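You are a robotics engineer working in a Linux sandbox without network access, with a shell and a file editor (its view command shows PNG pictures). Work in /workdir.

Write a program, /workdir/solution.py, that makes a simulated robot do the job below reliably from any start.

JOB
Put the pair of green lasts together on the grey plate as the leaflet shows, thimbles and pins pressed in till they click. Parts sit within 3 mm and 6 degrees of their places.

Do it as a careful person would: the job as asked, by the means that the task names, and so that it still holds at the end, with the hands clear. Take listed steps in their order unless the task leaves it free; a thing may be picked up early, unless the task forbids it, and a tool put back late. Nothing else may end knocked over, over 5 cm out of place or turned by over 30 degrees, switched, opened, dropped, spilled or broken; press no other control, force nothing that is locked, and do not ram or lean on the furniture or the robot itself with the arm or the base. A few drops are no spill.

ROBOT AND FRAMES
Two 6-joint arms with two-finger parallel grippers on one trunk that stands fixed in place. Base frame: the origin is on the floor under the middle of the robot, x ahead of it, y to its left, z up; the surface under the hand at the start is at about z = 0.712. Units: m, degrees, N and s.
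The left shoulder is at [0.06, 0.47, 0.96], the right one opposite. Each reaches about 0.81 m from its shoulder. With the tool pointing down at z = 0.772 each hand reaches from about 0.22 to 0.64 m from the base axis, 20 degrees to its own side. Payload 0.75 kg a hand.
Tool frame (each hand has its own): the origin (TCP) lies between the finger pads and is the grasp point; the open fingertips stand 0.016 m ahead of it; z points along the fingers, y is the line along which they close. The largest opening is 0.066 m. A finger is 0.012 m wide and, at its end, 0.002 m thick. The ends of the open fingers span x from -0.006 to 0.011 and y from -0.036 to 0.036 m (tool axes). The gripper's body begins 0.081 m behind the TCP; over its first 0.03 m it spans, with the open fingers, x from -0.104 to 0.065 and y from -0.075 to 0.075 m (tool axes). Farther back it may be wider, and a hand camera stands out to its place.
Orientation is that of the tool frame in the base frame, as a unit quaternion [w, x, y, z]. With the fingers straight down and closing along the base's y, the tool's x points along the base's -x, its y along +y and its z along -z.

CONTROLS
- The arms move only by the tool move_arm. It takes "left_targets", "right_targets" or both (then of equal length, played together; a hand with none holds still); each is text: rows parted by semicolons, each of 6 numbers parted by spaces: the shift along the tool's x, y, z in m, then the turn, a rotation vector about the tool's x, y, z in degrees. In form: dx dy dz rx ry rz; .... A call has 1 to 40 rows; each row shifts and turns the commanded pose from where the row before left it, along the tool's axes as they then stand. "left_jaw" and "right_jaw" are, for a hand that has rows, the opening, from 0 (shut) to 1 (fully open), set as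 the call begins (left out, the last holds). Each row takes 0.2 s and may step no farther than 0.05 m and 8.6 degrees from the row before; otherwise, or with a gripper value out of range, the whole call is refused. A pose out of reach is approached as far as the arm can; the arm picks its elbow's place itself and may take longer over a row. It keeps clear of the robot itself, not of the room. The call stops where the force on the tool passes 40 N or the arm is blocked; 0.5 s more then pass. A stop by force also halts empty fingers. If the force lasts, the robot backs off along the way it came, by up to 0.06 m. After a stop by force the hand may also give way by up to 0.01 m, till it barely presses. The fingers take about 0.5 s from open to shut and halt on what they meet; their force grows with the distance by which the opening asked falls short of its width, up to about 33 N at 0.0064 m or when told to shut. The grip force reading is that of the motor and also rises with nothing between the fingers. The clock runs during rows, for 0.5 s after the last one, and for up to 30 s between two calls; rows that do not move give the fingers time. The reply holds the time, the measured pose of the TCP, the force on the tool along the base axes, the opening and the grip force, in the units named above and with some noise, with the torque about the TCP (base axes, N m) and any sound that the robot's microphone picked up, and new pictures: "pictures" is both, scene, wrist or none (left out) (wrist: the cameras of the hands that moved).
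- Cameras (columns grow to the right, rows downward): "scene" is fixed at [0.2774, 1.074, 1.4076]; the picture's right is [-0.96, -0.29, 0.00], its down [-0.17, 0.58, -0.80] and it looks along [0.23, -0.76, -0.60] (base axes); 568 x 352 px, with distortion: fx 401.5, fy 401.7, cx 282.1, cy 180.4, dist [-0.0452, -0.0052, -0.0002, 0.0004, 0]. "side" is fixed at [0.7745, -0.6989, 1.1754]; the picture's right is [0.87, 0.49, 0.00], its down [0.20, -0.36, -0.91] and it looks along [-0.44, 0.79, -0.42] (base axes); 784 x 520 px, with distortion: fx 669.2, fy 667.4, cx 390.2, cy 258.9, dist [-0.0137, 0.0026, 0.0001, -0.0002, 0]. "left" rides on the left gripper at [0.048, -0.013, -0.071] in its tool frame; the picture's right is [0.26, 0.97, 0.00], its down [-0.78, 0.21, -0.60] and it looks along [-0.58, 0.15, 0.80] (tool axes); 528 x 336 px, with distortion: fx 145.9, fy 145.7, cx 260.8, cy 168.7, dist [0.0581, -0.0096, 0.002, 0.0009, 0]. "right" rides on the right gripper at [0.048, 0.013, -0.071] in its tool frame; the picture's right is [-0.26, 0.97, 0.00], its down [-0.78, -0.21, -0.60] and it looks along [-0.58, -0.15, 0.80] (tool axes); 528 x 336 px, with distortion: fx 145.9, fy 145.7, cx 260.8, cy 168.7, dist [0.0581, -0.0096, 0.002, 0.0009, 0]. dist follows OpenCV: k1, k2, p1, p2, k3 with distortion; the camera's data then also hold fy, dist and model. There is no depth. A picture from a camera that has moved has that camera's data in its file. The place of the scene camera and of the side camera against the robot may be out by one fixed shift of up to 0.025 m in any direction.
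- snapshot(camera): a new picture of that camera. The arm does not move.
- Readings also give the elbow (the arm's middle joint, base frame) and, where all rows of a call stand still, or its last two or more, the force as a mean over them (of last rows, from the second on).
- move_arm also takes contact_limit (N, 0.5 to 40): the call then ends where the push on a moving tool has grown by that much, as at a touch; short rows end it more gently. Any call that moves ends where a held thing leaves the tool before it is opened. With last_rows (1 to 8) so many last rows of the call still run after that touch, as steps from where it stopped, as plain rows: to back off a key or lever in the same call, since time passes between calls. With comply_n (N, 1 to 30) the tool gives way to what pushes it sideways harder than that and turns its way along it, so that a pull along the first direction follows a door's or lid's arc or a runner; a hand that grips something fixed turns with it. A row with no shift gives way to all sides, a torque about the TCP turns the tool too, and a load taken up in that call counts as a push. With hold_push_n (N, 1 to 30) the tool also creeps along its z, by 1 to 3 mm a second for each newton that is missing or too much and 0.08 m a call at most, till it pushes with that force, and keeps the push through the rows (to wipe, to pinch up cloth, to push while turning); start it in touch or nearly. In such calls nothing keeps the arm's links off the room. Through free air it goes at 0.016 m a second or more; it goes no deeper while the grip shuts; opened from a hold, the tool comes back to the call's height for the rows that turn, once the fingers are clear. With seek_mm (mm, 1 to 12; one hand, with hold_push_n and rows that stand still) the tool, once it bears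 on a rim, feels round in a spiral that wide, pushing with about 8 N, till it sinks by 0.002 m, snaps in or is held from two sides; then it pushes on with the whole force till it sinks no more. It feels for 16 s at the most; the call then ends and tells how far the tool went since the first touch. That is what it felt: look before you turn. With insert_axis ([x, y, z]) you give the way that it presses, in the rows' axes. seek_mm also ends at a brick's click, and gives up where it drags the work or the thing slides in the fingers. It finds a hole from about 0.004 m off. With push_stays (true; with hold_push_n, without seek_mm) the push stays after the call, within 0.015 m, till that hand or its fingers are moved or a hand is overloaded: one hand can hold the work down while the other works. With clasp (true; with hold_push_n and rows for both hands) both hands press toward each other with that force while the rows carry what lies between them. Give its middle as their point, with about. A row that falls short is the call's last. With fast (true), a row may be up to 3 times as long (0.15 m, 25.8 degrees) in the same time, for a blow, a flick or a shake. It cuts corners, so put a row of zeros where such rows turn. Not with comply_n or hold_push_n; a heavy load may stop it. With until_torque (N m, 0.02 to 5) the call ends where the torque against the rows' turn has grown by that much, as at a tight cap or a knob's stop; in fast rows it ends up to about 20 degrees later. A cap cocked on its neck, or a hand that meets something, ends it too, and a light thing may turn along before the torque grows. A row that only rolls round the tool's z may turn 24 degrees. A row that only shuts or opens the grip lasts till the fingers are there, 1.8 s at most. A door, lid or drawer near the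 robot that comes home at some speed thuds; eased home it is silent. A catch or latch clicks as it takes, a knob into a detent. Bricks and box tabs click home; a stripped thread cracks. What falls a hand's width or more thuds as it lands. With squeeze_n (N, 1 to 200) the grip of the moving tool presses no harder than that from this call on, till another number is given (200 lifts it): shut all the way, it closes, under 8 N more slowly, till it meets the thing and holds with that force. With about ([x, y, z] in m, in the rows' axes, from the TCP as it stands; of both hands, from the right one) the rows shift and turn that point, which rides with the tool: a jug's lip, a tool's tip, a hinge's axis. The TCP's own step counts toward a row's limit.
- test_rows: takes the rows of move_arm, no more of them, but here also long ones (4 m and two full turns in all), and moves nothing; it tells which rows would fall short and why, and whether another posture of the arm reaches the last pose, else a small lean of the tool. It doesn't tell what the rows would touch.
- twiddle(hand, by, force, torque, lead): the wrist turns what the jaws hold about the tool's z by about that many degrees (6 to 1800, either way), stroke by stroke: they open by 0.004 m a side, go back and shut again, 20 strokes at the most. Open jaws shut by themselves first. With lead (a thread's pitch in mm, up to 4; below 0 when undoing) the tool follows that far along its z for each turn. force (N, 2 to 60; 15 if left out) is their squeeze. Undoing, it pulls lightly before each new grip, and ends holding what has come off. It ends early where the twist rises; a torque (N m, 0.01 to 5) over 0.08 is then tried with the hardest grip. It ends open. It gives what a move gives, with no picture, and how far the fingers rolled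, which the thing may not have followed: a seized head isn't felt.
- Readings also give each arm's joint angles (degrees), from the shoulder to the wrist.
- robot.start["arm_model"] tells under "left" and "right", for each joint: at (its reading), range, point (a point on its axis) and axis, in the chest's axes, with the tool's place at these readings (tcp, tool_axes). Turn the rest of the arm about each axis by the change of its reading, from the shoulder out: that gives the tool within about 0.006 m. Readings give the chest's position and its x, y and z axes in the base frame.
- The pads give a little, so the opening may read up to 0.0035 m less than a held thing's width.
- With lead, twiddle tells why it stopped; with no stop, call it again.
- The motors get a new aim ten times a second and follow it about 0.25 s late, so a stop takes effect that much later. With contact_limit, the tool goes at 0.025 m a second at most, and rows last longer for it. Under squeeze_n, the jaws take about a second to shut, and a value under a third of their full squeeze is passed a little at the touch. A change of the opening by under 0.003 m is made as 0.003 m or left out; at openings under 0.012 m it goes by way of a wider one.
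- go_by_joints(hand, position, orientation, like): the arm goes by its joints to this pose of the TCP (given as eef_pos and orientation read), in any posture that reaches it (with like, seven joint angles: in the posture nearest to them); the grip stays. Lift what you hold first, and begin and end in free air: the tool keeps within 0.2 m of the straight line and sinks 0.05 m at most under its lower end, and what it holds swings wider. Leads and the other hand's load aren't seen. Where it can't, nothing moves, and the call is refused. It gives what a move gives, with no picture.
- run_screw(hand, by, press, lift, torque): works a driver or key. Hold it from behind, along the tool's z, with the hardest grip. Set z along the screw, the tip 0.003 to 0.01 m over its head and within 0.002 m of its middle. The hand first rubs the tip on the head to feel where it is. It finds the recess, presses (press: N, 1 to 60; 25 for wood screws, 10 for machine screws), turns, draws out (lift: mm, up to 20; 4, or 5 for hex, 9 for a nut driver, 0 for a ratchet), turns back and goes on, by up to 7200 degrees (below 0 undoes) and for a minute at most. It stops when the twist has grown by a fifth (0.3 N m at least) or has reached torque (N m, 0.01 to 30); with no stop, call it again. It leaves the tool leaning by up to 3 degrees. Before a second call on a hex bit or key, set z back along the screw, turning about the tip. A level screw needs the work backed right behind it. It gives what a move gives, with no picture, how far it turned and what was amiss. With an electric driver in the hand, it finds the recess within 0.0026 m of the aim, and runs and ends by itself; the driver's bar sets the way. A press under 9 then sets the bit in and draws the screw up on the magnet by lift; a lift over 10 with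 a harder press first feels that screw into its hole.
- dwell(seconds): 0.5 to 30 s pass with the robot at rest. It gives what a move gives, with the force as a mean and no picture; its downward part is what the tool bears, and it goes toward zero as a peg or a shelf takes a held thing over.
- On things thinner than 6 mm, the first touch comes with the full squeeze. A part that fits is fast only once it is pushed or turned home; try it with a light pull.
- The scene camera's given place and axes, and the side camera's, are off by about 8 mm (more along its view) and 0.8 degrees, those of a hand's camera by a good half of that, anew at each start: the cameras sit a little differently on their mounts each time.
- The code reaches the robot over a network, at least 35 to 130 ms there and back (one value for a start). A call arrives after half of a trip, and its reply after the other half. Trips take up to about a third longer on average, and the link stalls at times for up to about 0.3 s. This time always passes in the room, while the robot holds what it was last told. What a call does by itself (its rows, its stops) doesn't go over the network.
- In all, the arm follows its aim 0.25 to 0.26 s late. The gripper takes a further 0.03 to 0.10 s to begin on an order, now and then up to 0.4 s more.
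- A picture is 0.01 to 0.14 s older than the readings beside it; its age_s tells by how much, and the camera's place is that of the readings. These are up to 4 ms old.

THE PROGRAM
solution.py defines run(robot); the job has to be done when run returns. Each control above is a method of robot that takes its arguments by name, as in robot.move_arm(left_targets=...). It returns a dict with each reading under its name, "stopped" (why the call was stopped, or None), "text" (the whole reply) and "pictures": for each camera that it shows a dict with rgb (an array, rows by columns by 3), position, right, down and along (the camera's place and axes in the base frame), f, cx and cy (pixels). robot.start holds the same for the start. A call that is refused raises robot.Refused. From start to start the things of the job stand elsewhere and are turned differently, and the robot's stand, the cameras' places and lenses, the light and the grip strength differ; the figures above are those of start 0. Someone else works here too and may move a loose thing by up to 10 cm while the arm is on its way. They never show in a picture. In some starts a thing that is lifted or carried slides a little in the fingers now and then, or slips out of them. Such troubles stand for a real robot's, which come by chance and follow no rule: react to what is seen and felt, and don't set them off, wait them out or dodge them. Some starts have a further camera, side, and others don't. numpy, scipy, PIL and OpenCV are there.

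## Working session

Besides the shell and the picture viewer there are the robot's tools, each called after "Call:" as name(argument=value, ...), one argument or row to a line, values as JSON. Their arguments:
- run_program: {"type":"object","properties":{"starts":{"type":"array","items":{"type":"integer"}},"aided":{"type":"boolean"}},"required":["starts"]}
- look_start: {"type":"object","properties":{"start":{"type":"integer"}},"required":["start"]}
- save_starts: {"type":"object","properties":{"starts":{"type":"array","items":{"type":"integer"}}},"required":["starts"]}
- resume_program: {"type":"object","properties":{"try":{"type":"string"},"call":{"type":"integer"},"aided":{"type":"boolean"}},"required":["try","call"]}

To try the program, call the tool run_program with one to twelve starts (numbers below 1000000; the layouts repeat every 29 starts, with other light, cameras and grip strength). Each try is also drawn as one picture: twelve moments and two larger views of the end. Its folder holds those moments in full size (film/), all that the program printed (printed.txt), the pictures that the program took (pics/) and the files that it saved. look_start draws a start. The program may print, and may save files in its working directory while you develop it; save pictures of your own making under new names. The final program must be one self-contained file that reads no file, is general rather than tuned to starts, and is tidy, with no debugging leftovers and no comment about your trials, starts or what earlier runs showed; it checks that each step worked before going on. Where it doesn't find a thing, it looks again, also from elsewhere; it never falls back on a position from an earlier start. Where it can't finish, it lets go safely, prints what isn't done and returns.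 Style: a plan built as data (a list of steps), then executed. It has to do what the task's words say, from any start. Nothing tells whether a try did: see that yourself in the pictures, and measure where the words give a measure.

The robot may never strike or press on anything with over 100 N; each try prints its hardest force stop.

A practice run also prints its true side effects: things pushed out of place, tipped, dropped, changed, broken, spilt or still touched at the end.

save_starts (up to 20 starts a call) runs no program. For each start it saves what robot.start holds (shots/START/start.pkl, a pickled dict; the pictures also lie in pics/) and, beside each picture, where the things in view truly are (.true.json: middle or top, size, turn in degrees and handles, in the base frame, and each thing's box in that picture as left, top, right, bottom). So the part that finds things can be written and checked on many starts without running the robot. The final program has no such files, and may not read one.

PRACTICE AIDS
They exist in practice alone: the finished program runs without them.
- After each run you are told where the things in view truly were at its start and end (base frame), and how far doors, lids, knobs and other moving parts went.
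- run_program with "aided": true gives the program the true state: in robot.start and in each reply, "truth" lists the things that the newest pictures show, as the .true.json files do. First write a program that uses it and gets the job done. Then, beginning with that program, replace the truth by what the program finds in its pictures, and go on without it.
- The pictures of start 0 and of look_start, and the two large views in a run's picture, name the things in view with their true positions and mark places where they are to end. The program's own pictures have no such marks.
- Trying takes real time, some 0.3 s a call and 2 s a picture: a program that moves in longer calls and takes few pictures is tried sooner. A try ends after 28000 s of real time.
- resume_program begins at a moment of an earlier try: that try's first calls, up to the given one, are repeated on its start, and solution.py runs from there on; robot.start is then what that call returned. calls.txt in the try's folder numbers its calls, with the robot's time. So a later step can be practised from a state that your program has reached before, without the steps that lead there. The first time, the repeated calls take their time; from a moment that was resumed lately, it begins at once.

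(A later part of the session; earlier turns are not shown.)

View /workdir/tmp/g.png

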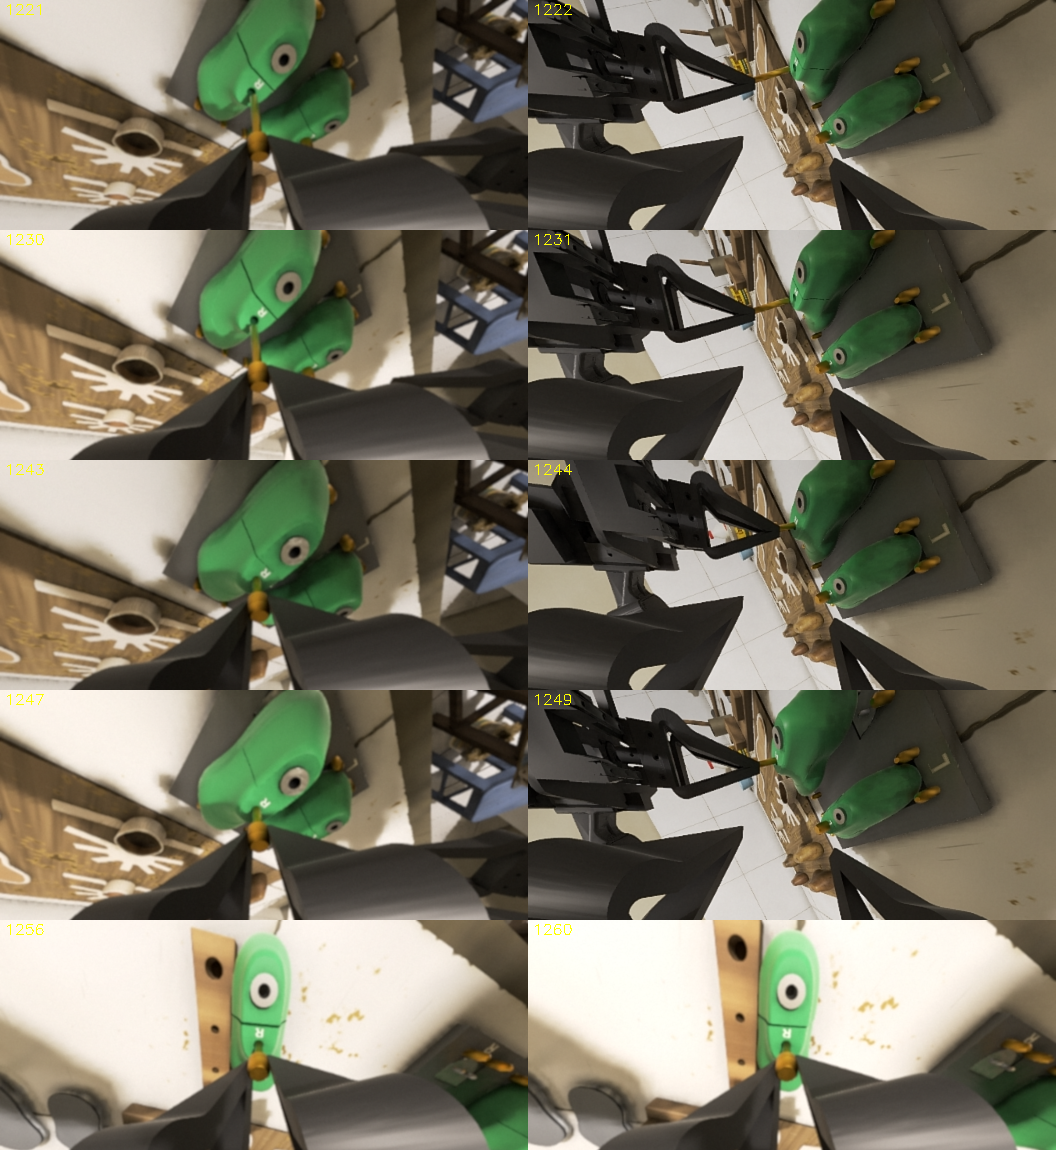

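```bash
cd /workdir; cat src/45_hand.py; cat dev/m4.py; cat dev/note.py
```

```text
# ---------------------------------------------------------------- the hand's shape

WIDEST = 0.066
HAND_BOXES = [((-22, 36), (-75, 75), (-110, -81)), ((-111, -60), (-22, 22), (-135, -95)),
              ((44, 66), (-25, 25), (-90, -70)), ((-50, 50), (-45, 45), (-170, -125))]
WRIST = unit(NORMAL_DRAWS[:250, :3]) * 0.06 - LINKS[5]
HAND_BODY = np.concatenate([np.stack(np.meshgrid(*[np.linspace(a, b, (b - a) // 13 + 2) for a, b in spans]), -1).reshape(-1, 3) * MM
                            for spans in HAND_BOXES] + [WRIST])


def hand_points(opening):
    """Points all over the hand, in the tool's frame."""
    rings = finger_rings(opening, [16.45, 13, 9, 4, -2, -10, -19, -29, -40, -50, -57, -68])
    finger = np.linspace(rings, np.roll(rings, 1, 1), 3, endpoint=False).reshape(-1, 3) * MM
    return np.r_[finger, finger * [1, -1, 1], HAND_BODY]


def fingers_mesh(opening):
    """Both fingers, with only those edges that are straight on the real ones."""
    finger = loft(finger_rings(opening, [-48, -12, 16.45]), "dark")
    x, _, z = finger.points[finger.edges[:, :2]].mean(1).T / MM
    finger.edges = finger.edges[(z > -47) & ((z > -11) | (x < 0))]
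    return finger + finger.mirrored()


def mask_fingers(view, tool, opening):
    rings = finger_rings(opening, np.linspace(-68, 16.45, 26)) * MM
    covered = np.zeros_like(view.free)
    for sign in (1, -1):
        pixels = view.pixels(carry(tool, rings * [1, sign, 1])).round().astype(np.int32)
        for near, far in zip(pixels, pixels[1:]):
            cv2.fillConvexPoly(covered, cv2.convexHull(np.r_[near, far]), 1)
    covered[int(0.8 * len(covered)):] = 1
    view.free[cv2.dilate(covered, np.ones((5, 5))) > 0] = 0
    view.slopes.clear()


# ---------------------------------------------------------------- moving an arm

OFFSET_DOUBT = np.diag([1.5, 1.5, 1.5, 2.0, 2.0, 2.0]) ** 2
SLACK_DOUBT = np.diag([0.1, 0.12, 0.15, 0.2, 0.2, 0.2]) ** 2
# How far a joint's aim runs ahead of the joint, going up and going down: degrees, and degrees per N m of load.
LAG = np.array([[0.14, 0.25, 0.15, 0.08, 0.17, 0.1], [-0.19, -0.65, -0.7, -0.03, -0.25, -0.17]])
LAG_PER_LOAD = np.array([[0, -0.065, 0, 0, -0.3, 0], [0, -0.245, 0, 0, -0.3, 0]])
STIFFNESS, LIGHT_TOUCH = 950.0, 3.5


class Setback(Exception):
    """Something did not go as planned."""


# A reckoning that breaks down is dealt with like a setback.
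MISHAPS = (Setback, ValueError, LookupError, cv2.error)


def require(condition, complaint):
    if not condition:
        raise Setback(complaint)


class Arm:
    """One arm, with its calibration; all poses are those of the true tool, not of its readings."""

    def __init__(self, robot, side, belief):
        self.robot, self.side, self.held, self.grasp, self.parked = robot, side, None, None, False
        self.joints = self.aim = read_joints(robot.start, side)
        self.offsets = Estimate(belief, np.zeros(6), OFFSET_DOUBT)
        self.slack = Estimate(belief, np.zeros(6), SLACK_DOUBT)
        mount = inverse(read_tool(robot.start, side)) @ read_camera(robot.start["pictures"][side])
        self.mount = Estimate(belief, mount, spread(4, 0.4))
        self.extra_lag, self.push, self.snaps, self.tints = np.zeros((2, 6)), 0.0, 0, []
        self.home = pose((0.27, 0.36 * SIGN[side], 1.0), about("y", 180))
        self.read(robot.start)

    @property
    def angles(self):
        return self.joints + self.offsets.value + self.slack.value

    @property
    def tool(self):
        return chain(self.side, self.angles)[0]

    @property
    def camera(self):
        return self.tool @ self.mount.value

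    def bulk(self, opening=None):
        """Points of the hand and of what it holds, in the tool's frame."""
        points = hand_points(self.opening if opening is None else opening)
        return np.r_[points, carry(self.held.pose.value, self.held.kind.mesh.points)] if self.held else points

    def effects(self, point):
        """How errors in the joints move a point that rides with the tool."""
        tool, jacobian, _ = chain(self.side, self.angles)
        return [(estimate, lever(point - tool[:3, 3]) @ jacobian) for estimate in (self.offsets, self.slack)]

    def read(self, reply):
        joints = read_joints(reply, self.side)
        keep = np.exp(-np.abs(joints - self.joints).sum() / 150)
        self.slack.value = self.slack.value * keep
        self.slack.loosen(SLACK_DOUBT * (1 - keep ** 2), keep)
        self.joints, self.opening, self.reply = joints, reply[self.side + "_opening"], reply
        self.snaps += any(word in str(reply.get("heard")) for word in ("snap", "click"))

    def command(self, control, **arguments):
        try:
            self.read(getattr(self.robot, control)(**arguments))
        except self.robot.Refused as refusal:
            raise Setback(f"the {self.side} arm has refused a move: {refusal}") from None
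        if self.reply["stopped"]:
            self.aim, self.push = self.joints, 0.0
            raise Setback(f"the {self.side} arm was stopped: {self.reply['stopped']}")

    def picture(self):
        self.send([], still=1, pictures="wrist")
        picture = self.reply["pictures"][self.side]
        pixels = picture["rgb"][:120:3, ::3].reshape(-1, 3).astype(float)
        pixels = pixels[(pixels.max(1) < 250) & (np.ptp(pixels, axis=1) < 0.3 * pixels.max(1))]
        if len(pixels) > 100 and len(self.tints) < 12:
            self.tints.append(np.median(pixels[pixels.sum(1) >= np.median(pixels.sum(1))], 0))
        tint = np.mean(self.tints or [np.ones(3)], 0)
        return View(picture, self.camera, tint.mean() / tint)

    def lags(self, joints):
        return LAG + LAG_PER_LOAD * chain(self.side, joints)[2] + self.extra_lag

    def send(self, aims, opening=None, still=0, **options):
        """Commands the arm through a list of joint aims."""
        poses, last = [chain(self.side, self.aim)[0]], self.aim
        for aim in aims:
            change = step_to(poses[-1], chain(self.side, aim)[0])
            count = max(np.linalg.norm(change[:3]) / 0.035, np.linalg.norm(change[3:]) / DEG / 7, np.abs(aim - last).max() / 7)
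            poses += [chain(self.side, between)[0] for between in np.linspace(last, aim, int(count) + 2)[1:]]
            last = aim
        steps = [inverse(a) @ b for a, b in zip(poses, poses[1:])] + [np.eye(4)] * still
        rows = [" ".join(f"{v:.7f}" for v in np.r_[step[:3, 3], turn_vector(step[:3, :3]) / DEG]) for step in steps]
        if opening is not None:
            options[self.side + "_jaw"] = float(np.clip(opening / WIDEST, 0, 1))
        for first in range(0, len(rows), 40):
            self.command("move_arm", **{self.side + "_targets": "; ".join(rows[first:first + 40])}, **options)
        self.aim = last
        require("leant on" not in self.reply["text"] or not aims, f"the {self.side} arm has touched something")

    def follow(self, path, opening=None, push=0.0):
        """Moves through true joint angles, each joint's aim leading it by what its friction takes, and by a push."""
        aims, start = [], self.joints
        here, lead, way, self.push = start, self.aim - start - self.push, np.zeros(6), push
        for angles in path:
            goal = angles - self.angles + start
            way = np.where(np.abs(goal - here) > 0.05, np.sign(goal - here), 0)
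            rising, falling = self.lags(goal)
            usual = np.where(way > 0, rising, falling)
            usual = np.where((lead - usual) * way > 0, (lead + usual) / 2, usual) if len(path) == 1 else usual
            wanted = np.where(way == 0, lead, usual)
            if np.abs(wanted - lead).max() > 0.6:
                aims.append(here + wanted + push)
            aims.append(goal + wanted + push)
            here, lead = goal, wanted
        self.send(aims, opening, still=int(np.abs(here - start).max() > 3))
        return way

    def pressing(self, height):
        """The lead of the joints that presses the tool straight up or down, as if to move it by a height."""
        lifts = chain(self.side, self.angles)[1][2]
        return height * lifts / (lifts @ lifts)

    def step(self, miss, point):
        """Makes a small move through free air, and learns the joints' friction from it.

        Shoulder and elbow are spared where turning them back would spoil more than it mends.
        """
        start, effect = self.joints, levers(self.side, self.angles, point)
        rising, falling = self.lags(start) - (self.aim - start - self.push)

        def harm(change):
            risk = 0.22 * np.where(change > 0, rising, falling) * (np.abs(change) > 0.05) * np.linalg.norm(effect, axis=0)
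            return np.linalg.norm(np.r_[effect @ change - miss * MISS_WEIGHTS, risk])

        change = min((resolve(self.side, self.angles, miss, point, still) for still in ((), (1,), (2,), (1, 2))), key=harm)
        way = self.follow([self.angles + change])
        surplus = self.aim - self.joints - self.lags(self.joints)
        self.extra_lag += 0.15 * np.clip(surplus, -0.6, 0.6) * [way > 0, way < 0] * (np.abs(self.joints - start) > 0.03)

    def miss(self, tool, point=np.zeros(3)):
        """The step that a point of the tool still has to make to a pose."""
        return step_to(self.tool @ pose(point), tool @ pose(point))

    def settle(self, tool, point, across, along, tries):
        for _ in range(tries):
            miss = self.miss(tool, point)
            if np.hypot(*miss[:2]) < across and abs(miss[2]) < along and np.linalg.norm(miss[3:]) < 1.5 * DEG:
                break
            self.step(miss, point)

    def glide(self, tool, point, force, guided=0.0, stride=2.4 * MM):
        """Goes up or down to a pose in short steps, and returns how far from it it was held up.

        It stops at a light touch, but over the last `guided` of the way it pushes with up to `force`. A snap ends it.
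        """
        way, snaps, push, idle = np.sign(self.miss(tool, point)[2]), self.snaps, 0.0, 0.0
        for _ in range(70):
            miss = self.miss(tool, point)
            left, length = miss[2] * way, np.clip(miss[2] * way, 1.2 * MM, stride)
            if left < 0.6 * MM or self.snaps > snaps:
                break
            upright = resolve(self.side, self.angles, np.r_[UP * way * length, 0, 0, 0], point)
            sideways = resolve(self.side, self.angles, miss * [1, 1, 0, 1, 1, 1] * (0.6 if left < guided else 1), point)
            # The shoulder must not turn back, or its friction would take up the push.
            share = 0.6 / max(-sideways[1] / upright[1], 0.6)
            self.follow([self.angles + upright + share * sideways], push=self.pressing(way * push))
            lost = length - (left - self.miss(tool, point)[2] * way)
            load, felt = (push - idle + lost) * STIFFNESS, -way * self.reply[self.side + "_ft_force"][2] - 2
            if lost > 0.7 * length and max(min(load, felt), load - 7) > (force if left < guided else LIGHT_TOUCH):
                break
            push = max(push + np.clip(lost - 0.3 * length, -5 * MM, 2 * MM), 0)
            idle = push if lost < 0.5 * length and left > guided else idle
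        if np.any(self.push):
            self.follow([self.angles])
        return max(self.miss(tool, point)[2] * way, 0)

    def ease(self):
        """Takes the load off what the tool rests on, without lifting it."""
        self.send([self.joints + self.lags(self.joints).mean(0)])

    def go_straight(self, tool):
        self.follow(line(self.side, self.angles, tool, 0.008))

    def approach(self, tool, point):
        """Lines up above a pose and goes down to it."""
        self.settle(shifted(tool, -UP * self.miss(tool, point)[2]), point, 1.5 * MM, 3 * MM, 3)
        self.go_straight(tool)

    def rise(self, height):
        self.go_straight(shifted(self.tool, UP * height))

    def grip(self, opening, squeeze=200):
        self.send([], opening, still=3, squeeze_n=squeeze)

    def go_home(self):
        """Goes to the resting pose by the joints, which also makes the aim exactly known."""
        aim = joints_for(self.side, self.home)
        like = np.insert(aim * np.where([1, 0, 0, 1, 0, 1], -SIGN[self.side], 1), 2, 0)
        self.command("go_by_joints", hand=self.side, position=self.home[:3, 3].tolist(), orientation=[0, 0, 1, 0], like=like.tolist())
        self.aim, self.parked = aim, True
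def run(robot):
    robot = Recorder(robot)
    try:
        robot.start = robot.move_arm(left_targets="0 0 0 0 0 0", right_targets="0 0 0 0 0 0", left_jaw=1, right_jaw=1, pictures="wrist")
        b = Bench(robot); survey(b, b.plate, 2)
        for n in ('left heel plate', 'right heel plate', 'left body'):
            t = b.things[n]; t.put(SEATS[n].frame(b), spread(0.7, 1)); t.seated = t.checked = True
        r = b.things['right body']; r.put(flat(0.405, -0.15), loose_doubt(10, 20)); r.fallen, r.checked = True, False
        for n, t in b.things.items(): say(f'{n} {t.known} {np.round(t.middle / MM)}')
        undone = work(b, PLAN[6:7]); recover(b); print("Not done:", [n for _, n in undone][:1])
    except Exception:
        say(traceback.format_exc(), True)
TRUE = {'heel plate': 'heel plate', 'body': 'last body', 'thimble': 'steel thimble', 'block': 'instep block', 'pin': 'brass pin', 'tie': 'pair tie', 'plate': 'pairing plate', 'rack': 'pin rack', 'rest': 'tie rest'}
def truth_of(robot, thing):
    key = next(v for k, v in TRUE.items() if thing.name.endswith(k))
    T = [t for t in (robot.truth or []) if t['name'].endswith(key) and 'centre' in t]
    return min(T, key=lambda t: np.linalg.norm(t['centre'] - thing.middle)) if T else None
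NOTES = open('notes.txt', 'w')
def say(s, loud=False):
    NOTES.write(s + '\n'); NOTES.flush()
    if loud: print(s, flush=True)
def note(what, arm, thing, step=None):
    r = arm.reply; s = f"{arm.robot.n:4d} {what:14s} {arm.side[0]} op {arm.opening/MM:.1f} F {np.round(r[arm.side+'_ft_force']).astype(int)}"
    if step is not None: s += ' d ' + ' '.join(f'{v:.1f}' for v in step[:3]/MM) + ' | ' + ' '.join(f'{v:.1f}' for v in step[3:]/DEG)
    t = truth_of(arm.robot, thing)
    if t: s += f"  T {np.round(np.array(t['centre'])/MM).astype(int)} y{t['yaw']:.0f} t{t['tilt']} est {np.round(thing.middle/MM,1)} y{heading(thing.frame[:,0]):.0f} t{angle(thing.frame[:3,2],UP):.0f}"
    if r.get('heard'): s += ' ' + str(r['heard']).upper()
    say(s)
def save(bench, name):
    arms = bench.arms.values(); robot = next(iter(arms)).robot
    state = dict(n=robot.n, doubt=bench.belief.doubt, values=[e.value for e in bench.belief.estimates], cleared=bench.cleared, worker=bench.worker.side,
                 arms={a.side: dict(joints=a.joints, aim=a.aim, push=a.push, extra_lag=a.extra_lag, tints=a.tints, opening=a.opening, parked=a.parked, reply={k: v for k, v in a.reply.items() if k != 'pictures'}) for a in arms},
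                 things={n: dict(slot=t.pose.slot.start // 6, known=t.known, checked=t.checked, seated=t.seated, fallen=t.fallen) for n, t in bench.things.items()},
                 start={k: v for k, v in robot.start.items()})
    pickle.dump(state, open(f'state_{name}.pkl', 'wb'))
    say(f'saved {name} {robot.n}')
def restore(robot, state):
    robot.start = state['start']; bench = Bench(robot); bench.belief.doubt = state['doubt'].copy(); bench.cleared = state['cleared']
    for e, v in zip(bench.belief.estimates, state['values']): e.value = v
    bench.worker = bench.arms[state.get('worker') or state.get('active') or 'left']
    for a in bench.arms.values(): a.parked = a is not bench.worker
    for side, d in state['arms'].items(): bench.arms[side].__dict__.update(d)
    for n, d in state['things'].items():
        t = bench.things[n]; t.pose = bench.belief.estimates[d['slot']]; t.known, t.checked, t.seated = d['known'], d['checked'], d['seated']; t.fallen = d.get('fallen', False)
    robot.n = state['n']
    return bench
FITS = open('fits.pkl', 'wb'); _best_fit, _sight, NOW = best_fit, Bench.sight, []
def best_fit(view, mesh, guess, doubt, hints=()):
    fit = _best_fit(view, mesh, guess, doubt, hints)
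    if NOW:
        b, arm, thing = NOW[-1]; tint = np.mean(arm.tints or [np.ones(3)], 0)
        pickle.dump(dict(n=arm.robot.n, side=arm.side, name=thing.name, held=bool(thing.holder), guess=guess, doubt=doubt, camera=view.camera, tool=arm.tool, opening=arm.opening, balance=tint.mean() / tint,
                         other=None if b.other(arm).parked else (b.other(arm).tool, b.other(arm).opening), frames={k: t.frame for k, t in b.things.items() if t.known}, frame=fit.frame, after=fit.doubt, worth=fit.worth, surprise=fit.surprise, count=fit.count, sound=fit.sound), FITS); FITS.flush()
    return fit
def sight(self, view, arm, thing, *a, **k):
    NOW.append((self, arm, thing))
    try: return _sight(self, view, arm, thing, *a, **k)
    finally: NOW.pop()
Bench.sight = sight
```

```bash
cd /workdir; cat src/30_vision.py src/35_belief.py
```

```text
# ---------------------------------------------------------------- fitting meshes to pictures

class View:
    """A picture with the pose of its camera and a mask of the pixels that show the scene.

    Its `screens` are triangles that may hide what is looked for. Its `greenery` are those of green things,
    against which other green things have no outline.
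    """

    def __init__(self, picture, camera, balance=1.0):
        self.rgb = (picture["rgb"] * balance).astype(np.float32)
        self.camera = camera
        self.focus = np.array([picture["f"], picture.get("fy", picture["f"])])
        self.centre = np.array([picture["cx"], picture["cy"]])
        self.bend = picture.get("dist", [0] * 5)[:4]
        self.free = np.zeros(self.rgb.shape[:2], np.uint8)
        self.free[3:-3, 3:-3] = 1
        self.slopes, self.screens, self.greenery = {}, [], []

    def pixels(self, points):
        local = (points - self.camera[:3, 3]) @ self.camera[:3, :3]
        xy = np.clip(local[..., :2] / np.maximum(local[..., 2:], 1e-3), -3, 3)
        x, y = xy[..., 0], xy[..., 1]
        r = np.minimum(x * x + y * y, 5)
        k1, k2, p1, p2 = self.bend
        k = 1 + r * (k1 + k2 * r)
        bent = np.stack([x * k + 2 * p1 * x * y + p2 * (r + 2 * x * x), y * k + 2 * p2 * x * y + p1 * (r + 2 * y * y)], -1)
        return bent * self.focus + self.centre

    def sample(self, image, pixels, how=cv2.INTER_LINEAR):
        """Values of an image of this view's size at a two-dimensional array of pixels."""
        return cv2.remap(image, pixels.astype(np.float32), None, how)

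    def shows(self, points):
        return self.sample(self.free, self.pixels(points)[None], cv2.INTER_NEAREST)[0] > 0

    def without(self, shapes):
        """A copy in which the given sets of points are masked out."""
        view = copy.copy(self)
        view.free, view.slopes = self.free.copy(), {}
        for points in shapes:
            if carry(inverse(self.camera), points)[:, 2].min() > 0.01:
                cv2.fillConvexPoly(view.free, cv2.convexHull(self.pixels(points).round().astype(np.int32)), 0)
        return view

    def slope(self, cue, blur):
        if (cue, blur) not in self.slopes:
            self.slopes[cue, blur] = squashed_slope(self.rgb, cue, blur, 0.12) * self.free[..., None]
        return self.slopes[cue, blur]


def squashed_slope(rgb, cue, blur, faint):
    """Gradient of a cue, squashed so that all edges beyond a faint one count much alike."""
    smooth = cv2.GaussianBlur(rgb, (0, 0), blur)
    light = smooth.mean(2) + 25
    value = smooth @ CUE_COLOURS[cue] / light if cue > 1 else -np.log(light)
    slope = np.dstack([cv2.Sobel(value, -1, 1, 0), cv2.Sobel(value, -1, 0, 1)]) * (blur * 0.3)
    return slope / np.sqrt((slope ** 2).sum(2, keepdims=True) + faint ** 2)


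def hidden(view, points, triangles):
    """Which points lie behind one of the triangles."""
    points, triangles = carry(inverse(view.camera), points), carry(inverse(view.camera), triangles)
    triangles = triangles[(triangles[..., 2] > 0.004).all(1)]
    p, t = points[:, :2] / points[:, 2:], triangles[..., :2] / triangles[..., 2:]
    low, high = t.min(1), t.max(1)
    i, j = np.nonzero((p[:, :1] >= low[:, 0]) & (p[:, :1] <= high[:, 0]) & (p[:, 1:] >= low[:, 1]) & (p[:, 1:] <= high[:, 1]))
    d = t[j] - p[i, None]
    share = d[:, [1, 2, 0], 0] * d[:, [2, 0, 1], 1] - d[:, [1, 2, 0], 1] * d[:, [2, 0, 1], 0]
    share /= share.sum(1, keepdims=True) + 1e-18
    nearness = (share / triangles[j, :, 2]).sum(1)
    out = np.zeros(len(points), bool)
    out[i[(share >= 0).all(1) & (nearness * (points[i, 2] - 1.2 * MM) > 1)]] = True
    return out


class Outline:
    """Points along the visible edges of a mesh, with their outward directions in the picture."""

    def __init__(self, view, mesh, frame):
        eye = view.camera[:3, 3]
        facing = (mesh.normals * unit(carry(inverse(frame), eye) - mesh.middles)).sum(1) > np.where(mesh.solid, 0, 0.2)
        edges = mesh.edges[facing[mesh.edges[:, 2]] != facing[mesh.edges[:, 3]]]
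        corners = carry(frame, mesh.points)
        ends = view.pixels(corners[edges[:, :2]])
        run = np.r_[0, np.cumsum(np.minimum(np.linalg.norm(ends[:, 1] - ends[:, 0], axis=1), 500) / 2.2)]
        at = np.arange(0.5, max(run[-1], 0.6))
        edge = np.clip(np.searchsorted(run, at) - 1, 0, len(edges) - 1)
        share, edges = ((at - run[edge]) / (np.diff(run)[edge] + 1e-9))[:, None], edges[edge]
        a, b = corners[edges[:, 0]], corners[edges[:, 1]]
        points = a + (b - a) * share
        inward = carry(frame, mesh.middles[np.where(facing[edges[:, 2]], edges[:, 2], edges[:, 3])]) - points
        out = unit(np.cross(points - eye, b - a))
        out *= -np.sign((out * inward).sum(1, keepdims=True))
        seen = view.shows(points) & ((points - eye) @ view.camera[:3, 2] > 0.015)
        screens = np.concatenate([corners[mesh.triangles], *view.screens])
        seen[seen] = ~hidden(view, (points + out * 0.4 * MM)[seen], screens)
        green = seen & (edges[:, 4] == list(CUES).index("green"))
        if view.greenery and green.any():
            seen[green] = ~hidden(view, eye + 10 * (points + out * MM - eye)[green], np.concatenate(view.greenery))
        self.points, self.cues = points[seen], edges[seen, 4]
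        self.pixels = view.pixels(self.points)
        self.flow = (view.pixels(self.points[:, None] + 1e-5 * np.eye(3)) - self.pixels[:, None]) / 1e-5
        along = np.einsum("nij,ni->nj", self.flow, (b - a)[seen])
        across = unit(along[:, ::-1] * [1, -1])
        self.across = across * np.sign(np.einsum("nij,ni,nj->n", self.flow, out[seen], across))[:, None]
        arms = self.points - frame[:3, 3]
        self.flow = np.concatenate([self.flow, np.cross(arms[..., None], self.flow, axis=1)], 1)
        self.rates = np.einsum("nij,nj->ni", self.flow, self.across)

    def peaks(self, view, reach):
        """Offsets and strengths of the colour steps within `reach` pixels across each point."""
        offsets = np.arange(-reach - 1.5, reach + 1.51, 0.5)
        lines = self.pixels[:, None] + offsets[:, None] * self.across[:, None]
        along = (self.across[:, ::-1] * [1, -1])[:, None]
        s = sum(view.sample(view.rgb, lines + k * along, cv2.INTER_CUBIC) for k in (-0.9, 0, 0.9)) / 3
        step = (s[:, :-6] + 2 * s[:, 1:-5] + s[:, 2:-4] - s[:, 4:-2] - 2 * s[:, 5:-1] - s[:, 6:]) / 4
        e = np.where(self.cues[:, None] == 0, np.sqrt((step ** 2).mean(2)), (step * CUE_COLOURS[self.cues][:, None]).sum(2))
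        before, here, after = e[:, :-2], e[:, 1:-1], e[:, 2:]
        contrast = here / (s[:, 4:-4].mean(2) + 25) * view.sample(view.free, lines[:, 4:-4], cv2.INTER_NEAREST)
        peak = (here >= before) & (here > after) & (contrast > 0.02)
        place = offsets[4:-4] + 0.25 * (before - after) / np.where(peak, before - 2 * here + after, -1) * peak
        contrast = contrast * peak
        return place, contrast ** 2 / (contrast ** 2 + 0.07 ** 2) * np.sqrt(contrast / (contrast.max(1, keepdims=True) + 1e-9))


def match(place, strength, expected, blur):
    """For each outline point the offset of its likely edge, and the trust in it."""
    weight = strength * np.exp(-0.5 * ((place - expected[:, None]) / blur) ** 2)
    total = weight.sum(1)
    return (weight * place).sum(1) / (total + 1e-9), total / (total + 0.15)


NORMAL_DRAWS = np.random.default_rng(0).standard_normal((1500, 6))


def rough_steps(view, line, doubt, count):
    """The few distinct steps within `doubt` that lay an outline best on the picture's edges."""
    pick = np.unique(np.linspace(0, len(line.cues) - 1, 160).astype(int))
    flow, cues = line.flow[pick], line.cues[pick]
    draws = NORMAL_DRAWS @ np.linalg.cholesky(doubt + 1e-14 * np.eye(6)).T
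    moves = np.tensordot(draws, flow, (1, 1))
    blur = float(np.clip(np.round(moves.std(0).mean() / 3), 1, 3))
    score = -0.004 * (NORMAL_DRAWS ** 2).sum(1)
    for cue in np.unique(cues):
        k = cues == cue
        agree = -(view.sample(view.slope(cue, blur), line.pixels[pick][k] + moves[:, k]) * line.across[pick][k]).sum(2)
        score += (agree if cue else np.abs(agree)).mean(1) * np.sqrt(k.mean())
    steps = []
    for _ in range(count):
        best = score.argmax()
        steps.append(draws[best])
        score[np.linalg.norm(moves - moves[best], axis=2).mean(1) < 1.5 * blur + 1] = -9
    return steps


class Fit:
    """A mesh laid on a picture: its pose, the doubt left in it, and the share of its edges that were found."""

    def __init__(self, view, mesh, guess, doubt, step=np.zeros(6), blurs=(2.5, 1.7, 1.2, 0.9, 0.7)):
        prior = np.linalg.inv(doubt)
        self.frame, self.doubt, self.count = guess, doubt, 0
        self.quality = self.weakest = self.worth = self.surprise = 0.0
        for blur in blurs:
            self.line = line = Outline(view, mesh, nudged(guess, step))
            if len(line.cues) < 12:
                return
            place, strength = line.peaks(view, np.ceil(2.5 * blur + 1))
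            change = np.zeros(6)
            for _ in range(4):
                offset, trust = match(place, strength, line.rates @ change, blur)
                weighted = line.rates.T * trust * 0.4 / blur ** 2
                self.knowledge = weighted @ line.rates
                change = np.linalg.solve(self.knowledge + prior, weighted @ offset - prior @ step)
            step = step + change
        self.trust = trust
        self.frame, self.doubt = nudged(guess, step), np.linalg.inv(self.knowledge + prior)
        self.quality, self.count, self.surprise = trust.mean(), len(trust), step @ prior @ step
        counts = np.bincount(line.cues)
        shares = np.bincount(line.cues, trust) / np.maximum(counts, 1)
        self.weakest = shares[counts >= min(12, counts.max())].min()
        self.worth = np.average(shares, weights=np.sqrt(counts)) * self.count / (self.count + 10) - 0.003 * self.surprise

    @property
    def sound(self):
        return self.worth > 0.42 and self.surprise < 30


def best_fit(view, mesh, guess, doubt, hints=()):
    """The best of the fits from a guess, from hints and from the rough matches around the guess."""
    fits = [Fit(view, mesh, guess, doubt, step_to(guess, start)) for start in (guess, *hints)]
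    line = Outline(view, mesh, guess)
    if len(line.cues) >= 12:
        wobble = np.sqrt(((line.rates @ doubt) * line.rates).sum(1).mean())
        steps = rough_steps(view, line, doubt, int(np.clip(wobble, 1, 7))) if wobble > 1.2 else []
        fits += [Fit(view, mesh, guess, doubt, step) for step in steps]
    return max(fits, key=lambda fit: fit.worth)


# ---------------------------------------------------------------- finding things anywhere on the bench

def plan_view(mesh, rest):
    """Points, outward directions and cues of a mesh's outline as seen from straight above."""
    blank = {"rgb": np.zeros((420, 420, 3)), "f": 1500, "cx": 210, "cy": 210}
    line = Outline(View(blank, pose(UP, about("x", 180))), mesh, rest)
    pick = np.unique(np.linspace(0, len(line.cues) - 1, 110).astype(int))
    return line.points[pick], (line.across[pick] * [1, -1]) @ [1, 1j], line.cues[pick]


class Chart:
    """The edges of several pictures, laid out on level planes over a stretch of the bench."""

    def __init__(self, views, low, high, cell):
        self.views, self.low, self.cell, self.layers = views, np.array(low), cell, {}
        self.grid = np.stack(np.meshgrid(*[np.arange(a, b, cell) for a, b in zip(low, high)], indexing="ij"), -1)

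    def layer(self, cue, level):
        """Edge directions as complex numbers; their angles are doubled where the cue has no sense."""
        if (cue, level) not in self.layers:
            points = np.dstack([self.grid, np.full(self.grid.shape[:2], TABLE + level)]).astype(np.float32)
            total, weights = 0, 0
            for view in self.views:
                pixels, ray = view.pixels(points), points - view.camera[:3, 3]
                weight = cv2.erode(view.sample(view.free, pixels, cv2.INTER_NEAREST), np.ones((5, 5))) * -unit(ray)[..., 2] ** 3
                slope = squashed_slope(view.sample(view.rgb, pixels), cue, 1.0, 0.04).view(np.complex64)[..., 0]
                slope = 1j * slope.conj()
                total, weights = total + weight * (slope if cue else slope ** 2), weights + weight
            self.layers[cue, level] = (total / np.maximum(weights, 0.15)).astype(np.complex64)
        return self.layers[cue, level]

    def candidates(self, mesh, rest, count, apart=22 * MM):
        """The poses at which the outline of a resting mesh best agrees with the edges, with few edges around it."""
        points, outward, cues = plan_view(mesh, rest)
        spots = points[:, :2] @ [1, 1j] / self.cell
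        border = int(np.abs(spots).max()) + 2
        keys = [(cue, round(z / (3 * self.cell)) * 3 * self.cell) for cue, z in zip(cues, points[:, 2])]
        layers = {key: np.pad(self.layer(*key), border) for key in set(keys)}
        weights = np.bincount(cues)[cues] ** -0.5
        yaws = np.linspace(0, 360, int(2.5 * border), endpoint=False)
        rows, columns = self.grid.shape[:2]
        best, best_yaw = np.full((rows, columns), -9.0), np.zeros((rows, columns))
        for yaw in yaws:
            spin, score = np.exp(1j * yaw * DEG), np.zeros((rows, columns), np.complex64)
            for spot, out, key, weight in zip(spots * spin, outward * spin, keys, weights / weights.sum()):
                i, j = border + round(spot.real), border + round(spot.imag)
                score += layers[key][i:i + rows, j:j + columns] * np.complex64(weight * (-out if key[0] else out ** 2).conjugate())
            best_yaw[score.real > best] = yaw
            best = np.maximum(best, score.real)
        ring = np.abs(np.hypot(*np.mgrid[-border - 10:border + 11, -border - 10:border + 11]) - border - 5) < 4
        best -= 0.5 * cv2.filter2D(np.abs(self.layer(0, 0.0)), -1, ring / ring.sum())
        found = []
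        for _ in range(count):
            i, j = np.unravel_index(best.argmax(), best.shape)
            found.append((float(best[i, j]), flat(*self.grid[i, j], best_yaw[i, j]) @ rest))
            best[np.linalg.norm(self.grid - self.grid[i, j], axis=2) < apart] = -9
        return found


# ---------------------------------------------------------------- what is believed, and how firmly

class Belief:
    """The joint doubt of all estimates, kept as in an extended Kalman filter."""

    def __init__(self):
        self.estimates, self.doubt = [], np.zeros((0, 0))

    def rates(self, terms):
        """One matrix from pairs of an estimate and its effect on what is observed."""
        out = np.zeros((6, len(self.doubt)))
        for estimate, effect in terms:
            out[:, estimate.slot] += effect
        return out

    def learn(self, rates, before, step, after):
        """Takes in an observation that moved by `step` while its doubt shrank from `before` to `after`."""
        gain = self.doubt @ rates.T @ np.linalg.inv(before)
        self.doubt = self.doubt - gain @ (before - after) @ gain.T
        self.doubt = (self.doubt + self.doubt.T) / 2
        for estimate in self.estimates:
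            change = gain[estimate.slot] @ step
            estimate.value = nudged(estimate.value, change) if estimate.value.ndim == 2 else estimate.value + change


class Estimate:
    """Six uncertain numbers: a pose, or one number for each joint."""

    def __init__(self, belief, value, doubt):
        self.belief, self.slot = belief, slice(len(belief.doubt), len(belief.doubt) + 6)
        belief.estimates.append(self)
        belief.doubt = np.pad(belief.doubt, (0, 6))
        self.reset(value, doubt)

    def reset(self, value, doubt):
        self.value = value
        self.loosen(doubt, 0)

    def loosen(self, doubt, keep=1.0):
        """Adds fresh doubt, keeping only a share of the old."""
        self.belief.doubt[self.slot] *= keep
        self.belief.doubt[:, self.slot] *= keep
        self.belief.doubt[self.slot, self.slot] += doubt

    def observe(self, frame, noise):
        """Takes in that the pose is about the given one."""
        rates = self.belief.rates([(self, np.eye(6))])
        self.belief.learn(rates, self.doubt + noise, step_to(self.value, frame), np.zeros((6, 6)))

    def recast(self, value, terms):
        """Takes a new value whose error is a sum of effects of the present estimates."""
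        change = np.eye(len(self.belief.doubt))
        change[self.slot] = self.belief.rates(terms)
        self.belief.doubt, self.value = change @ self.belief.doubt @ change.T, value

    @property
    def doubt(self):
        return self.belief.doubt[self.slot, self.slot]
```

```bash
cd /workdir; ls -d runs/04[34]* runs/050* | tr '\n' ' '; echo; for r in $(ls -d runs/044* | head -4); do awk '/== (left|right) (pin|thimble)/{p=1} /== (left|right) (block|body|heel)|== tie/{p=0} p' $r/notes.txt | grep -E "==|down|measured|pressed" | cut -c1-150; echo; done | head -70; cat runs/054_start257/pics/1243_right.json | head -c 900
```

```text
runs/043_start200 runs/043_start201 runs/043_start202 runs/043_start203 runs/043_start204 runs/043_start205 runs/043_start206 runs/043_start207 runs/043_start208 runs/043_start209 runs/043_start210 runs/043_start211 runs/044_start212 runs/044_start213 runs/044_start214 runs/044_start215 runs/044_start216 runs/044_start217 runs/044_start218 runs/044_start219 runs/044_start220 runs/044_start221 runs/044_start222 runs/044_start223 runs/050_start246 runs/050_start247 
 334 == left thimble cost 2.8 seat r op 65.9 F [2 0 2]  T [ 390 -193  719] y172 t86 est [ 394.  -195.5  718.7] y-89 t85
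 366 down           r op 9.7 F [-3 -6  4] d 0.4 0.1 0.7 | -0.0 -0.1 0.0  T [413  62 794] y-124 t2 est [414.7  60.6 794.3] y41 t0
 369 measured [1]   r op 19.8 F [ 2  6 -4] d 0.4 -0.6 -1.7 | 0.1 -0.2 -0.0  T [413  63 775] y-128 t0 est [414.3  60.9 776.2] y41 t0
 394 pressed 1      l op 6.1 F [-6  4  8] d -0.8 1.2 0.6 | 0.3 0.2 -0.0  T [413  62 774] y-128 t0 est [416.1  61.8 775.7] y41 t0
 402 == right thimble cost 0.4 seat r op 65.5 F [1 0 3]  T [ 455 -412  719] y-173 t86 est [ 459.6 -413.6  718.7] y89 t85
 434 down           r op 9.7 F [-3 -6  4] d 0.2 -0.4 0.2 | 0.0 -0.1 -0.0  T [415 -22 793] y167 t1 est [418.5 -24.3 794.7] y10 t0
 437 measured [1]   r op 19.8 F [ 3  6 -4] d -0.1 -0.5 -1.7 | -0.6 -0.4 0.0  T [415 -23 775] y163 t0 est [418.8 -24.4 776.1] y10 t1
 454 pressed 1      r op 7.9 F [-6 -9 10] d -1.0 -0.1 -0.1 | -0.2 0.4 -0.0  T [415 -23 774] y163 t0 est [418.3 -24.4 776.7] y11 t1
 571 == left pin cost -1.1 seat r op 65.5 F [-6 -2  1]  T [ 455 -289  745] y-88 t0 est [ 461.5 -289.3  745. ] y-178 t0
 612 down           r op 11.5 F [-5 -7  4] d 0.1 1.1 0.2 | 0.3 -0.3 0.3  T [444  61 799] y-149 t0 est [447.1  60.9 799.7] y121 t0
 616 measured [1 1] r op 20.5 F [ 0  0 -4] d -0.1 0.7 -27.1 | 0.6 -0.8 -0.0  T [444  61 799] y-149 t0 est [447.   60.7 799.9] y121 t1
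 647 pressed 1      l op 0.0 F [-9  9  5] d 0.0 -0.9 1.1 | 0.0 0.0 -0.1  T [444  63 772] y-149 t1 est [446.9  60.9 799.8] y121 t1
 654 == right pin cost -1.5 seat r op 65.9 F [-4 -3  2]  T [ 411 -290  745] y-88 t0 est [ 416.5 -291.2  745.1] y175 t0
 698 down           r op 11.5 F [0 1 5] d 0.6 -0.8 0.1 | 0.3 -0.0 0.0  T [445 -22 799] y60 t2 est [447.9 -22.9 799.3] y-30 t1
 702 measured [1 1] r op 20.5 F [ 0 -1 -4] d 0.8 -0.9 -27.3 | 0.0 -0.8 0.0  T [445 -22 799] y60 t1 est [447.4 -23.1 799.9] y-30 t1
 740 pressed 1      r op 0.0 F [-11 -10   8] d -0.5 0.1 0.4 | 0.2 -0.2 0.2  T [445 -23 772] y60 t2 est [447.9 -23.2 799.9] y-30 t1

 392 == left thimble cost 1.2 seat r op 65.7 F [0 1 3]  T [ 307 -250  719] y118 t86 est [ 304.9 -251.9  718.7] y19 t85
 424 down           r op 9.9 F [-3 -2  2] d -0.3 0.2 0.1 | 0.1 0.2 0.0  T [365  12 794] y-103 t1 est [362.2  11.1 794.7] y101 t0
 427 measured [1]   r op 19.8 F [ 4  4 -5] d 0.3 -0.0 -0.9 | 1.4 0.6 -0.0  T [365  12 775] y-104 t0 est [362.2  11.5 775.2] y101 t2
 450 pressed 1      l op 6.5 F [-5  7  8] d -0.7 0.9 -0.3 | 0.4 0.2 0.0  T [365  12 774] y-104 t0 est [362.4  11.3 776.2] y101 t1
 471 == right thimble cost 2.2 seat r op 66.1 F [1 0 2]  T [ 474 -404  719] y142 t86 est [ 474.8 -405.8  718.7] y54 t85
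 501 down           r op 9.9 F [-6 -4  3] d -0.1 0.6 0.7 | 0.5 -0.1 0.0  T [363 -74 793] y-145 t1 est [360.8 -74.6 794.5] y149 t1
 504 measured [1]   r op 19.8 F [ 5  2 -4] d -0.1 0.4 -2.9 | 0.4 0.1 0.0  T [363 -74 775] y-144 t0 est [360.8 -74.6 777.7] y149 t1
 518 pressed 1      r op 7.6 F [-5 -7  7] d 0.2 0.0 -0.2 | 0.1 0.2 -0.2  T [363 -73 774] y-144 t0 est [360.3 -74.8 776.4] y149 t1
 628 == left pin cost -1.5 seat r op 66.1 F [2 0 1]  T [ 426 -325  745] y-90 t0 est [ 425.4 -325.7  745. ] y-6 t0
 674 down           r op 11.4 F [-2 -3  4] d -0.3 0.5 0.4 | 0.1 -0.2 -0.1  T [395  12 799] y66 t1 est [393.1  11.1 799.7] y152 t0
 678 measured [1 1] r op 20.5 F [-1  0 -4] d -0.2 0.3 -26.2 | -0.2 -1.3 -0.0  T [395  12 799] y66 t1 est [392.4  11.6 799.3] y152 t2
 714 pressed 1      l op 0.0 F [-5  8  3] d -0.6 0.7 1.0 | 0.4 0.3 -0.0  T [395  12 772] y66 t1 est [392.2  11.3 799.7] y152 t1
 721 == right pin cost -1.5 seat r op 66.1 F [1 0 2]  T [ 382 -324  745] y-89 t0 est [ 381.2 -324.5  745. ] y1 t0
 770 down           r op 11.4 F [-1 -1  3] d 0.0 0.7 0.5 | 0.1 -0.0 0.0  T [393 -75 799] y72 t1 est [391.1 -75.4 799.3] y162 t1
 774 measured [1 1] r op 20.5 F [ 0  0 -4] d -0.3 0.8 -27.0 | -0.2 -0.9 0.0  T [393 -75 799] y72 t1 est [390.9 -75.5 799.8] y162 t1
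 802 pressed 1      r op 0.0 F [-3 -2  3] d 0.4 0.2 -0.4 | -0.2 -0.1 -0.0  T [394 -75 772] y72 t0 est [391.  -75.4 799.8] y162 t1

 403 == left thimble cost 2.1 seat r op 65.9 F [2 0 3]  T [ 425 -125  719] y-114 t86 est [ 429.2 -119.9  718.7] y-16 t85
 424 ** heard None stopped stopped in row 4 (right hand): the held thing left the tool; the commanded pose is now the measured one
!!!! the right arm was stopped: stopped in row 4 (right hand): the held thing left the tool; the commanded pose is now the measured one
 433 == left thimble cost 0.5 seat r op 65.6 F [1 0 1]  T [ 402 -152  719] y-154 t86 est [ 412.6 -146.9  717.5] y-63 t81
 464 down           r op 9.6 F [-3 -4  4] d -0.5 -0.4 1.9 | 0.0 0.2 -0.1  T [314  61 793] y-12 t1 est [316.2  65.6 792.8] y101 t0
 467 measured [1]   r op 19.5 F [ 2  4 -4] d 0.4 -0.3 -1.1 | 1.0 1.1 -0.0  T [314  62 775] y-27 t0 est [315.8  66.  775.4] y101 t2
 488 pressed 1      l op 6.4 F [-6  8  7] d -1.4 0.9 -0.3 | 0.1 0.4 -0.1  T [314  62 774] y-30 t0 est [316.1  65.8 776. ] y101 t2
 496 == right thimble cost 3.9 relay r op 65.9 F [0 0 2]  T [ 244 -260  719] y155 t86 est [ 249.3 -257.8  718.7] y-108 t85
 528 down           r op 31.4 F [-8 -8 10] d 0.2 -0.0 -0.7 | 0.1 -0.2 0.2  T [ 258 -111  719] y-156 t86 est [ 261.4 -106.4  719.5] y5 t85
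 542 == right thimble cost 0.7 seat r op 65.9 F [1 1 2]  T [ 259 -110  719] y-158 t86 est [ 263.5 -107.1  718.6] y-63 t85
 570 down           r op 9.6 F [-3 -1  2] d 0.7 0.3 2.0 | 0.3 -0.1 0.0  T [313 -23 793] y-19 t2 est [315.9 -18.7 793. ] y140 t1
 573 measured [1]   r op 19.8 F [ 5  4 -3] d 0.4 0.6 -1.2 | 1.3 -0.2 0.0  T [314 -22 775] y-11 t0 est [315.9 -18.3 775.7] y140 t2
 588 pressed 1      r op 7.0 F [-7 -5 12] d 1.3 -1.1 0.3 | -0.5 -0.1 0.1  T [314 -23 774] y-11 t0 est [316.2 -18.5 776.2] y140 t1
 695 == left pin cost -1.4 seat r op 65.6 F [-5 -3  1]  T [ 376 -275  745] y-90 t0 est [ 380.6 -270.7  745.1] y-3 t0
 741 down           r op 11.5 F [-1 -3  3] d 0.8 0.7 0.4 | 1.1 -0.7 -0.3  T [344  61 800] y170 t1 est [347.2  65.4 799.6] y-103 t1
 745 measured [1 1] r op 20.5 F [ 0 -1 -5] d 0.3 0.2 -26.9 | 0.5 -1.4 -0.0  T [344  61 800] y170 t1 est [347.   65.2 799.9] y-103 t1
 774 pressed 1      l op 0.0 F [-4  5 11] d -0.5 0.9 1.0 | 0.2 0.2 -0.0  T [345  61 772] y170 t2 est [346.9  65.1 799.9] y-103 t1
 781 == right pin cost -1.6 seat r op 65.9 F [-4 -3  1]  T [ 332 -275  745] y-90 t0 est [ 337.  -270.4  745. ] y-4 t0
 831 down           r op 11.5 F [1 3 6] d -3.7 -5.4 12.9 | -11.6 7.1 0.0  T [343 -25 799] y73 t1 est [346.3 -20.2 786.4] y150 t14
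 881 down           r op 11.5 F [-2 -1  4] d 0.2 -0.9 0.5 | -0.4 0.1 -0.1  T [343 -23 799] y74 t1 est [345.4 -18.8 799.6] y152 t0
 885 measured [1 1] r op 20.5 F [-1  0 -4] d 0.6 -0.2 -26.2 | -0.4 0.4 0.0  T [343 -23 799] y74 t1 est [345.2 -18.8 799.3] y152 t0
 910 pressed 1      r op 0.0 F [ 1 -2 10] d -0.8 -0.9 0.7 | -0.4 0.2 -0.1  T [343 -24 772] y75 t2 est [345.4 -18.7 799.3] y152 t0

 357 == left thimble cost 4.3 relay r op 65.9 F [2 1 3]  T [ 319 -332  719] y119 t86 est [ 315.5 -335.7  718.7] y-142 t85
 380 down           r op 31.4 F [ 2  2 10] d -0.3 -1.0 -0.1 | -0.2 0.0 0.0  T [311 -59 719] y84 t87 est [307.2 -62.6 718.9] y-115 t85
 388 == left thimble cost 0.7 seat r op 65.5 F [1 2 2]  T [311 -60 719] y81 t86 est [307.7 -63.4 718.7] y180 t85
 417 down           r op 10.0 F [-3 -5  3] d -1.0 0.3 0.2 | -0.1 0.2 0.0  T [365 111 794] y-76 t1 est [363.8 108.3 794.9] y81 t0
 420 measured [1]   r op 18.9 F [ 4  4 -5] d -0.3 0.1 -3.1 | -0.3 1.2 -0.0  T [365 112 775] y-72 t0 est [363.4 108.5 777.8] y81 t1
 432 pressed 1      l op 7.0 F [-1  0 15] d -0.2 0.4 -0.1 | 0.3 0.0 -0.2  T [365 111 774] y-72 t1 est [363.2 109.  776.8] y81 t1
 440 == right thimble cost 1.9 seat r op 65.5 F [1 0 2]  T [ 390 -334  719] y-92 t86 est [ 386.8 -337.4  718.7] y169 t85
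 467 down           r op 9.6 F [-5 -6  5] d -0.4 -0.4 0.2 | 0.0 -0.1 -0.1  T [364  27 793] y-113 t1 est [362.3  24.2 794.9] y90 t1
 470 measured [1]   r op 20.0 F [ 5  6 -5] d -0.2 -0.8 -0.5 | -0.9 0.2 -0.0  T [364  26 775] y-107 t0 est [362.   24.  775.1] y90 t0
 483 pressed 1      l op 7.0 F [-1  4 16] d -0.4 0.7 -0.7 | 0.2 0.4 -0.1  T [364  26 774] y-111 t0 est [361.9  23.8 776.4] y90 t1
 626 == left pin cost -1.0 seat r op 65.9 F [-5 -5  1]  T [ 391 -241  745] y-89 t0 est [ 388.  -243.6  745. ] y14 t0
 672 down           r op 11.5 F [4 5 5] d 0.4 -0.0 3.5 | -0.4 -0.1 -0.0  T [396 111 796] y75 t1 est [394.5 109.3 796.3] y167 t1
 676 measured [1 1] r op 20.4 F [ 6  8 -2] d 0.2 0.8 -23.8 | -0.9 -0.2 -0.0  T [396 111 796] y75 t1 est [394.5 109.1 796.6] y167 t2
{"position": [0.3942, -0.0293, 0.8751], "right": [-0.6583, 0.7398, 0.1387], "down": [0.4795, 0.2702, 0.835], "along": [0.5803, 0.6162, -0.5325], "f": 145.9, "cx": 260.8, "cy": 168.7, "fy": 145.7, "dist": [0.0581, -0.0096, 0.002, 0.0009, 0], "model": "radial", "age_s": 0.021}
```

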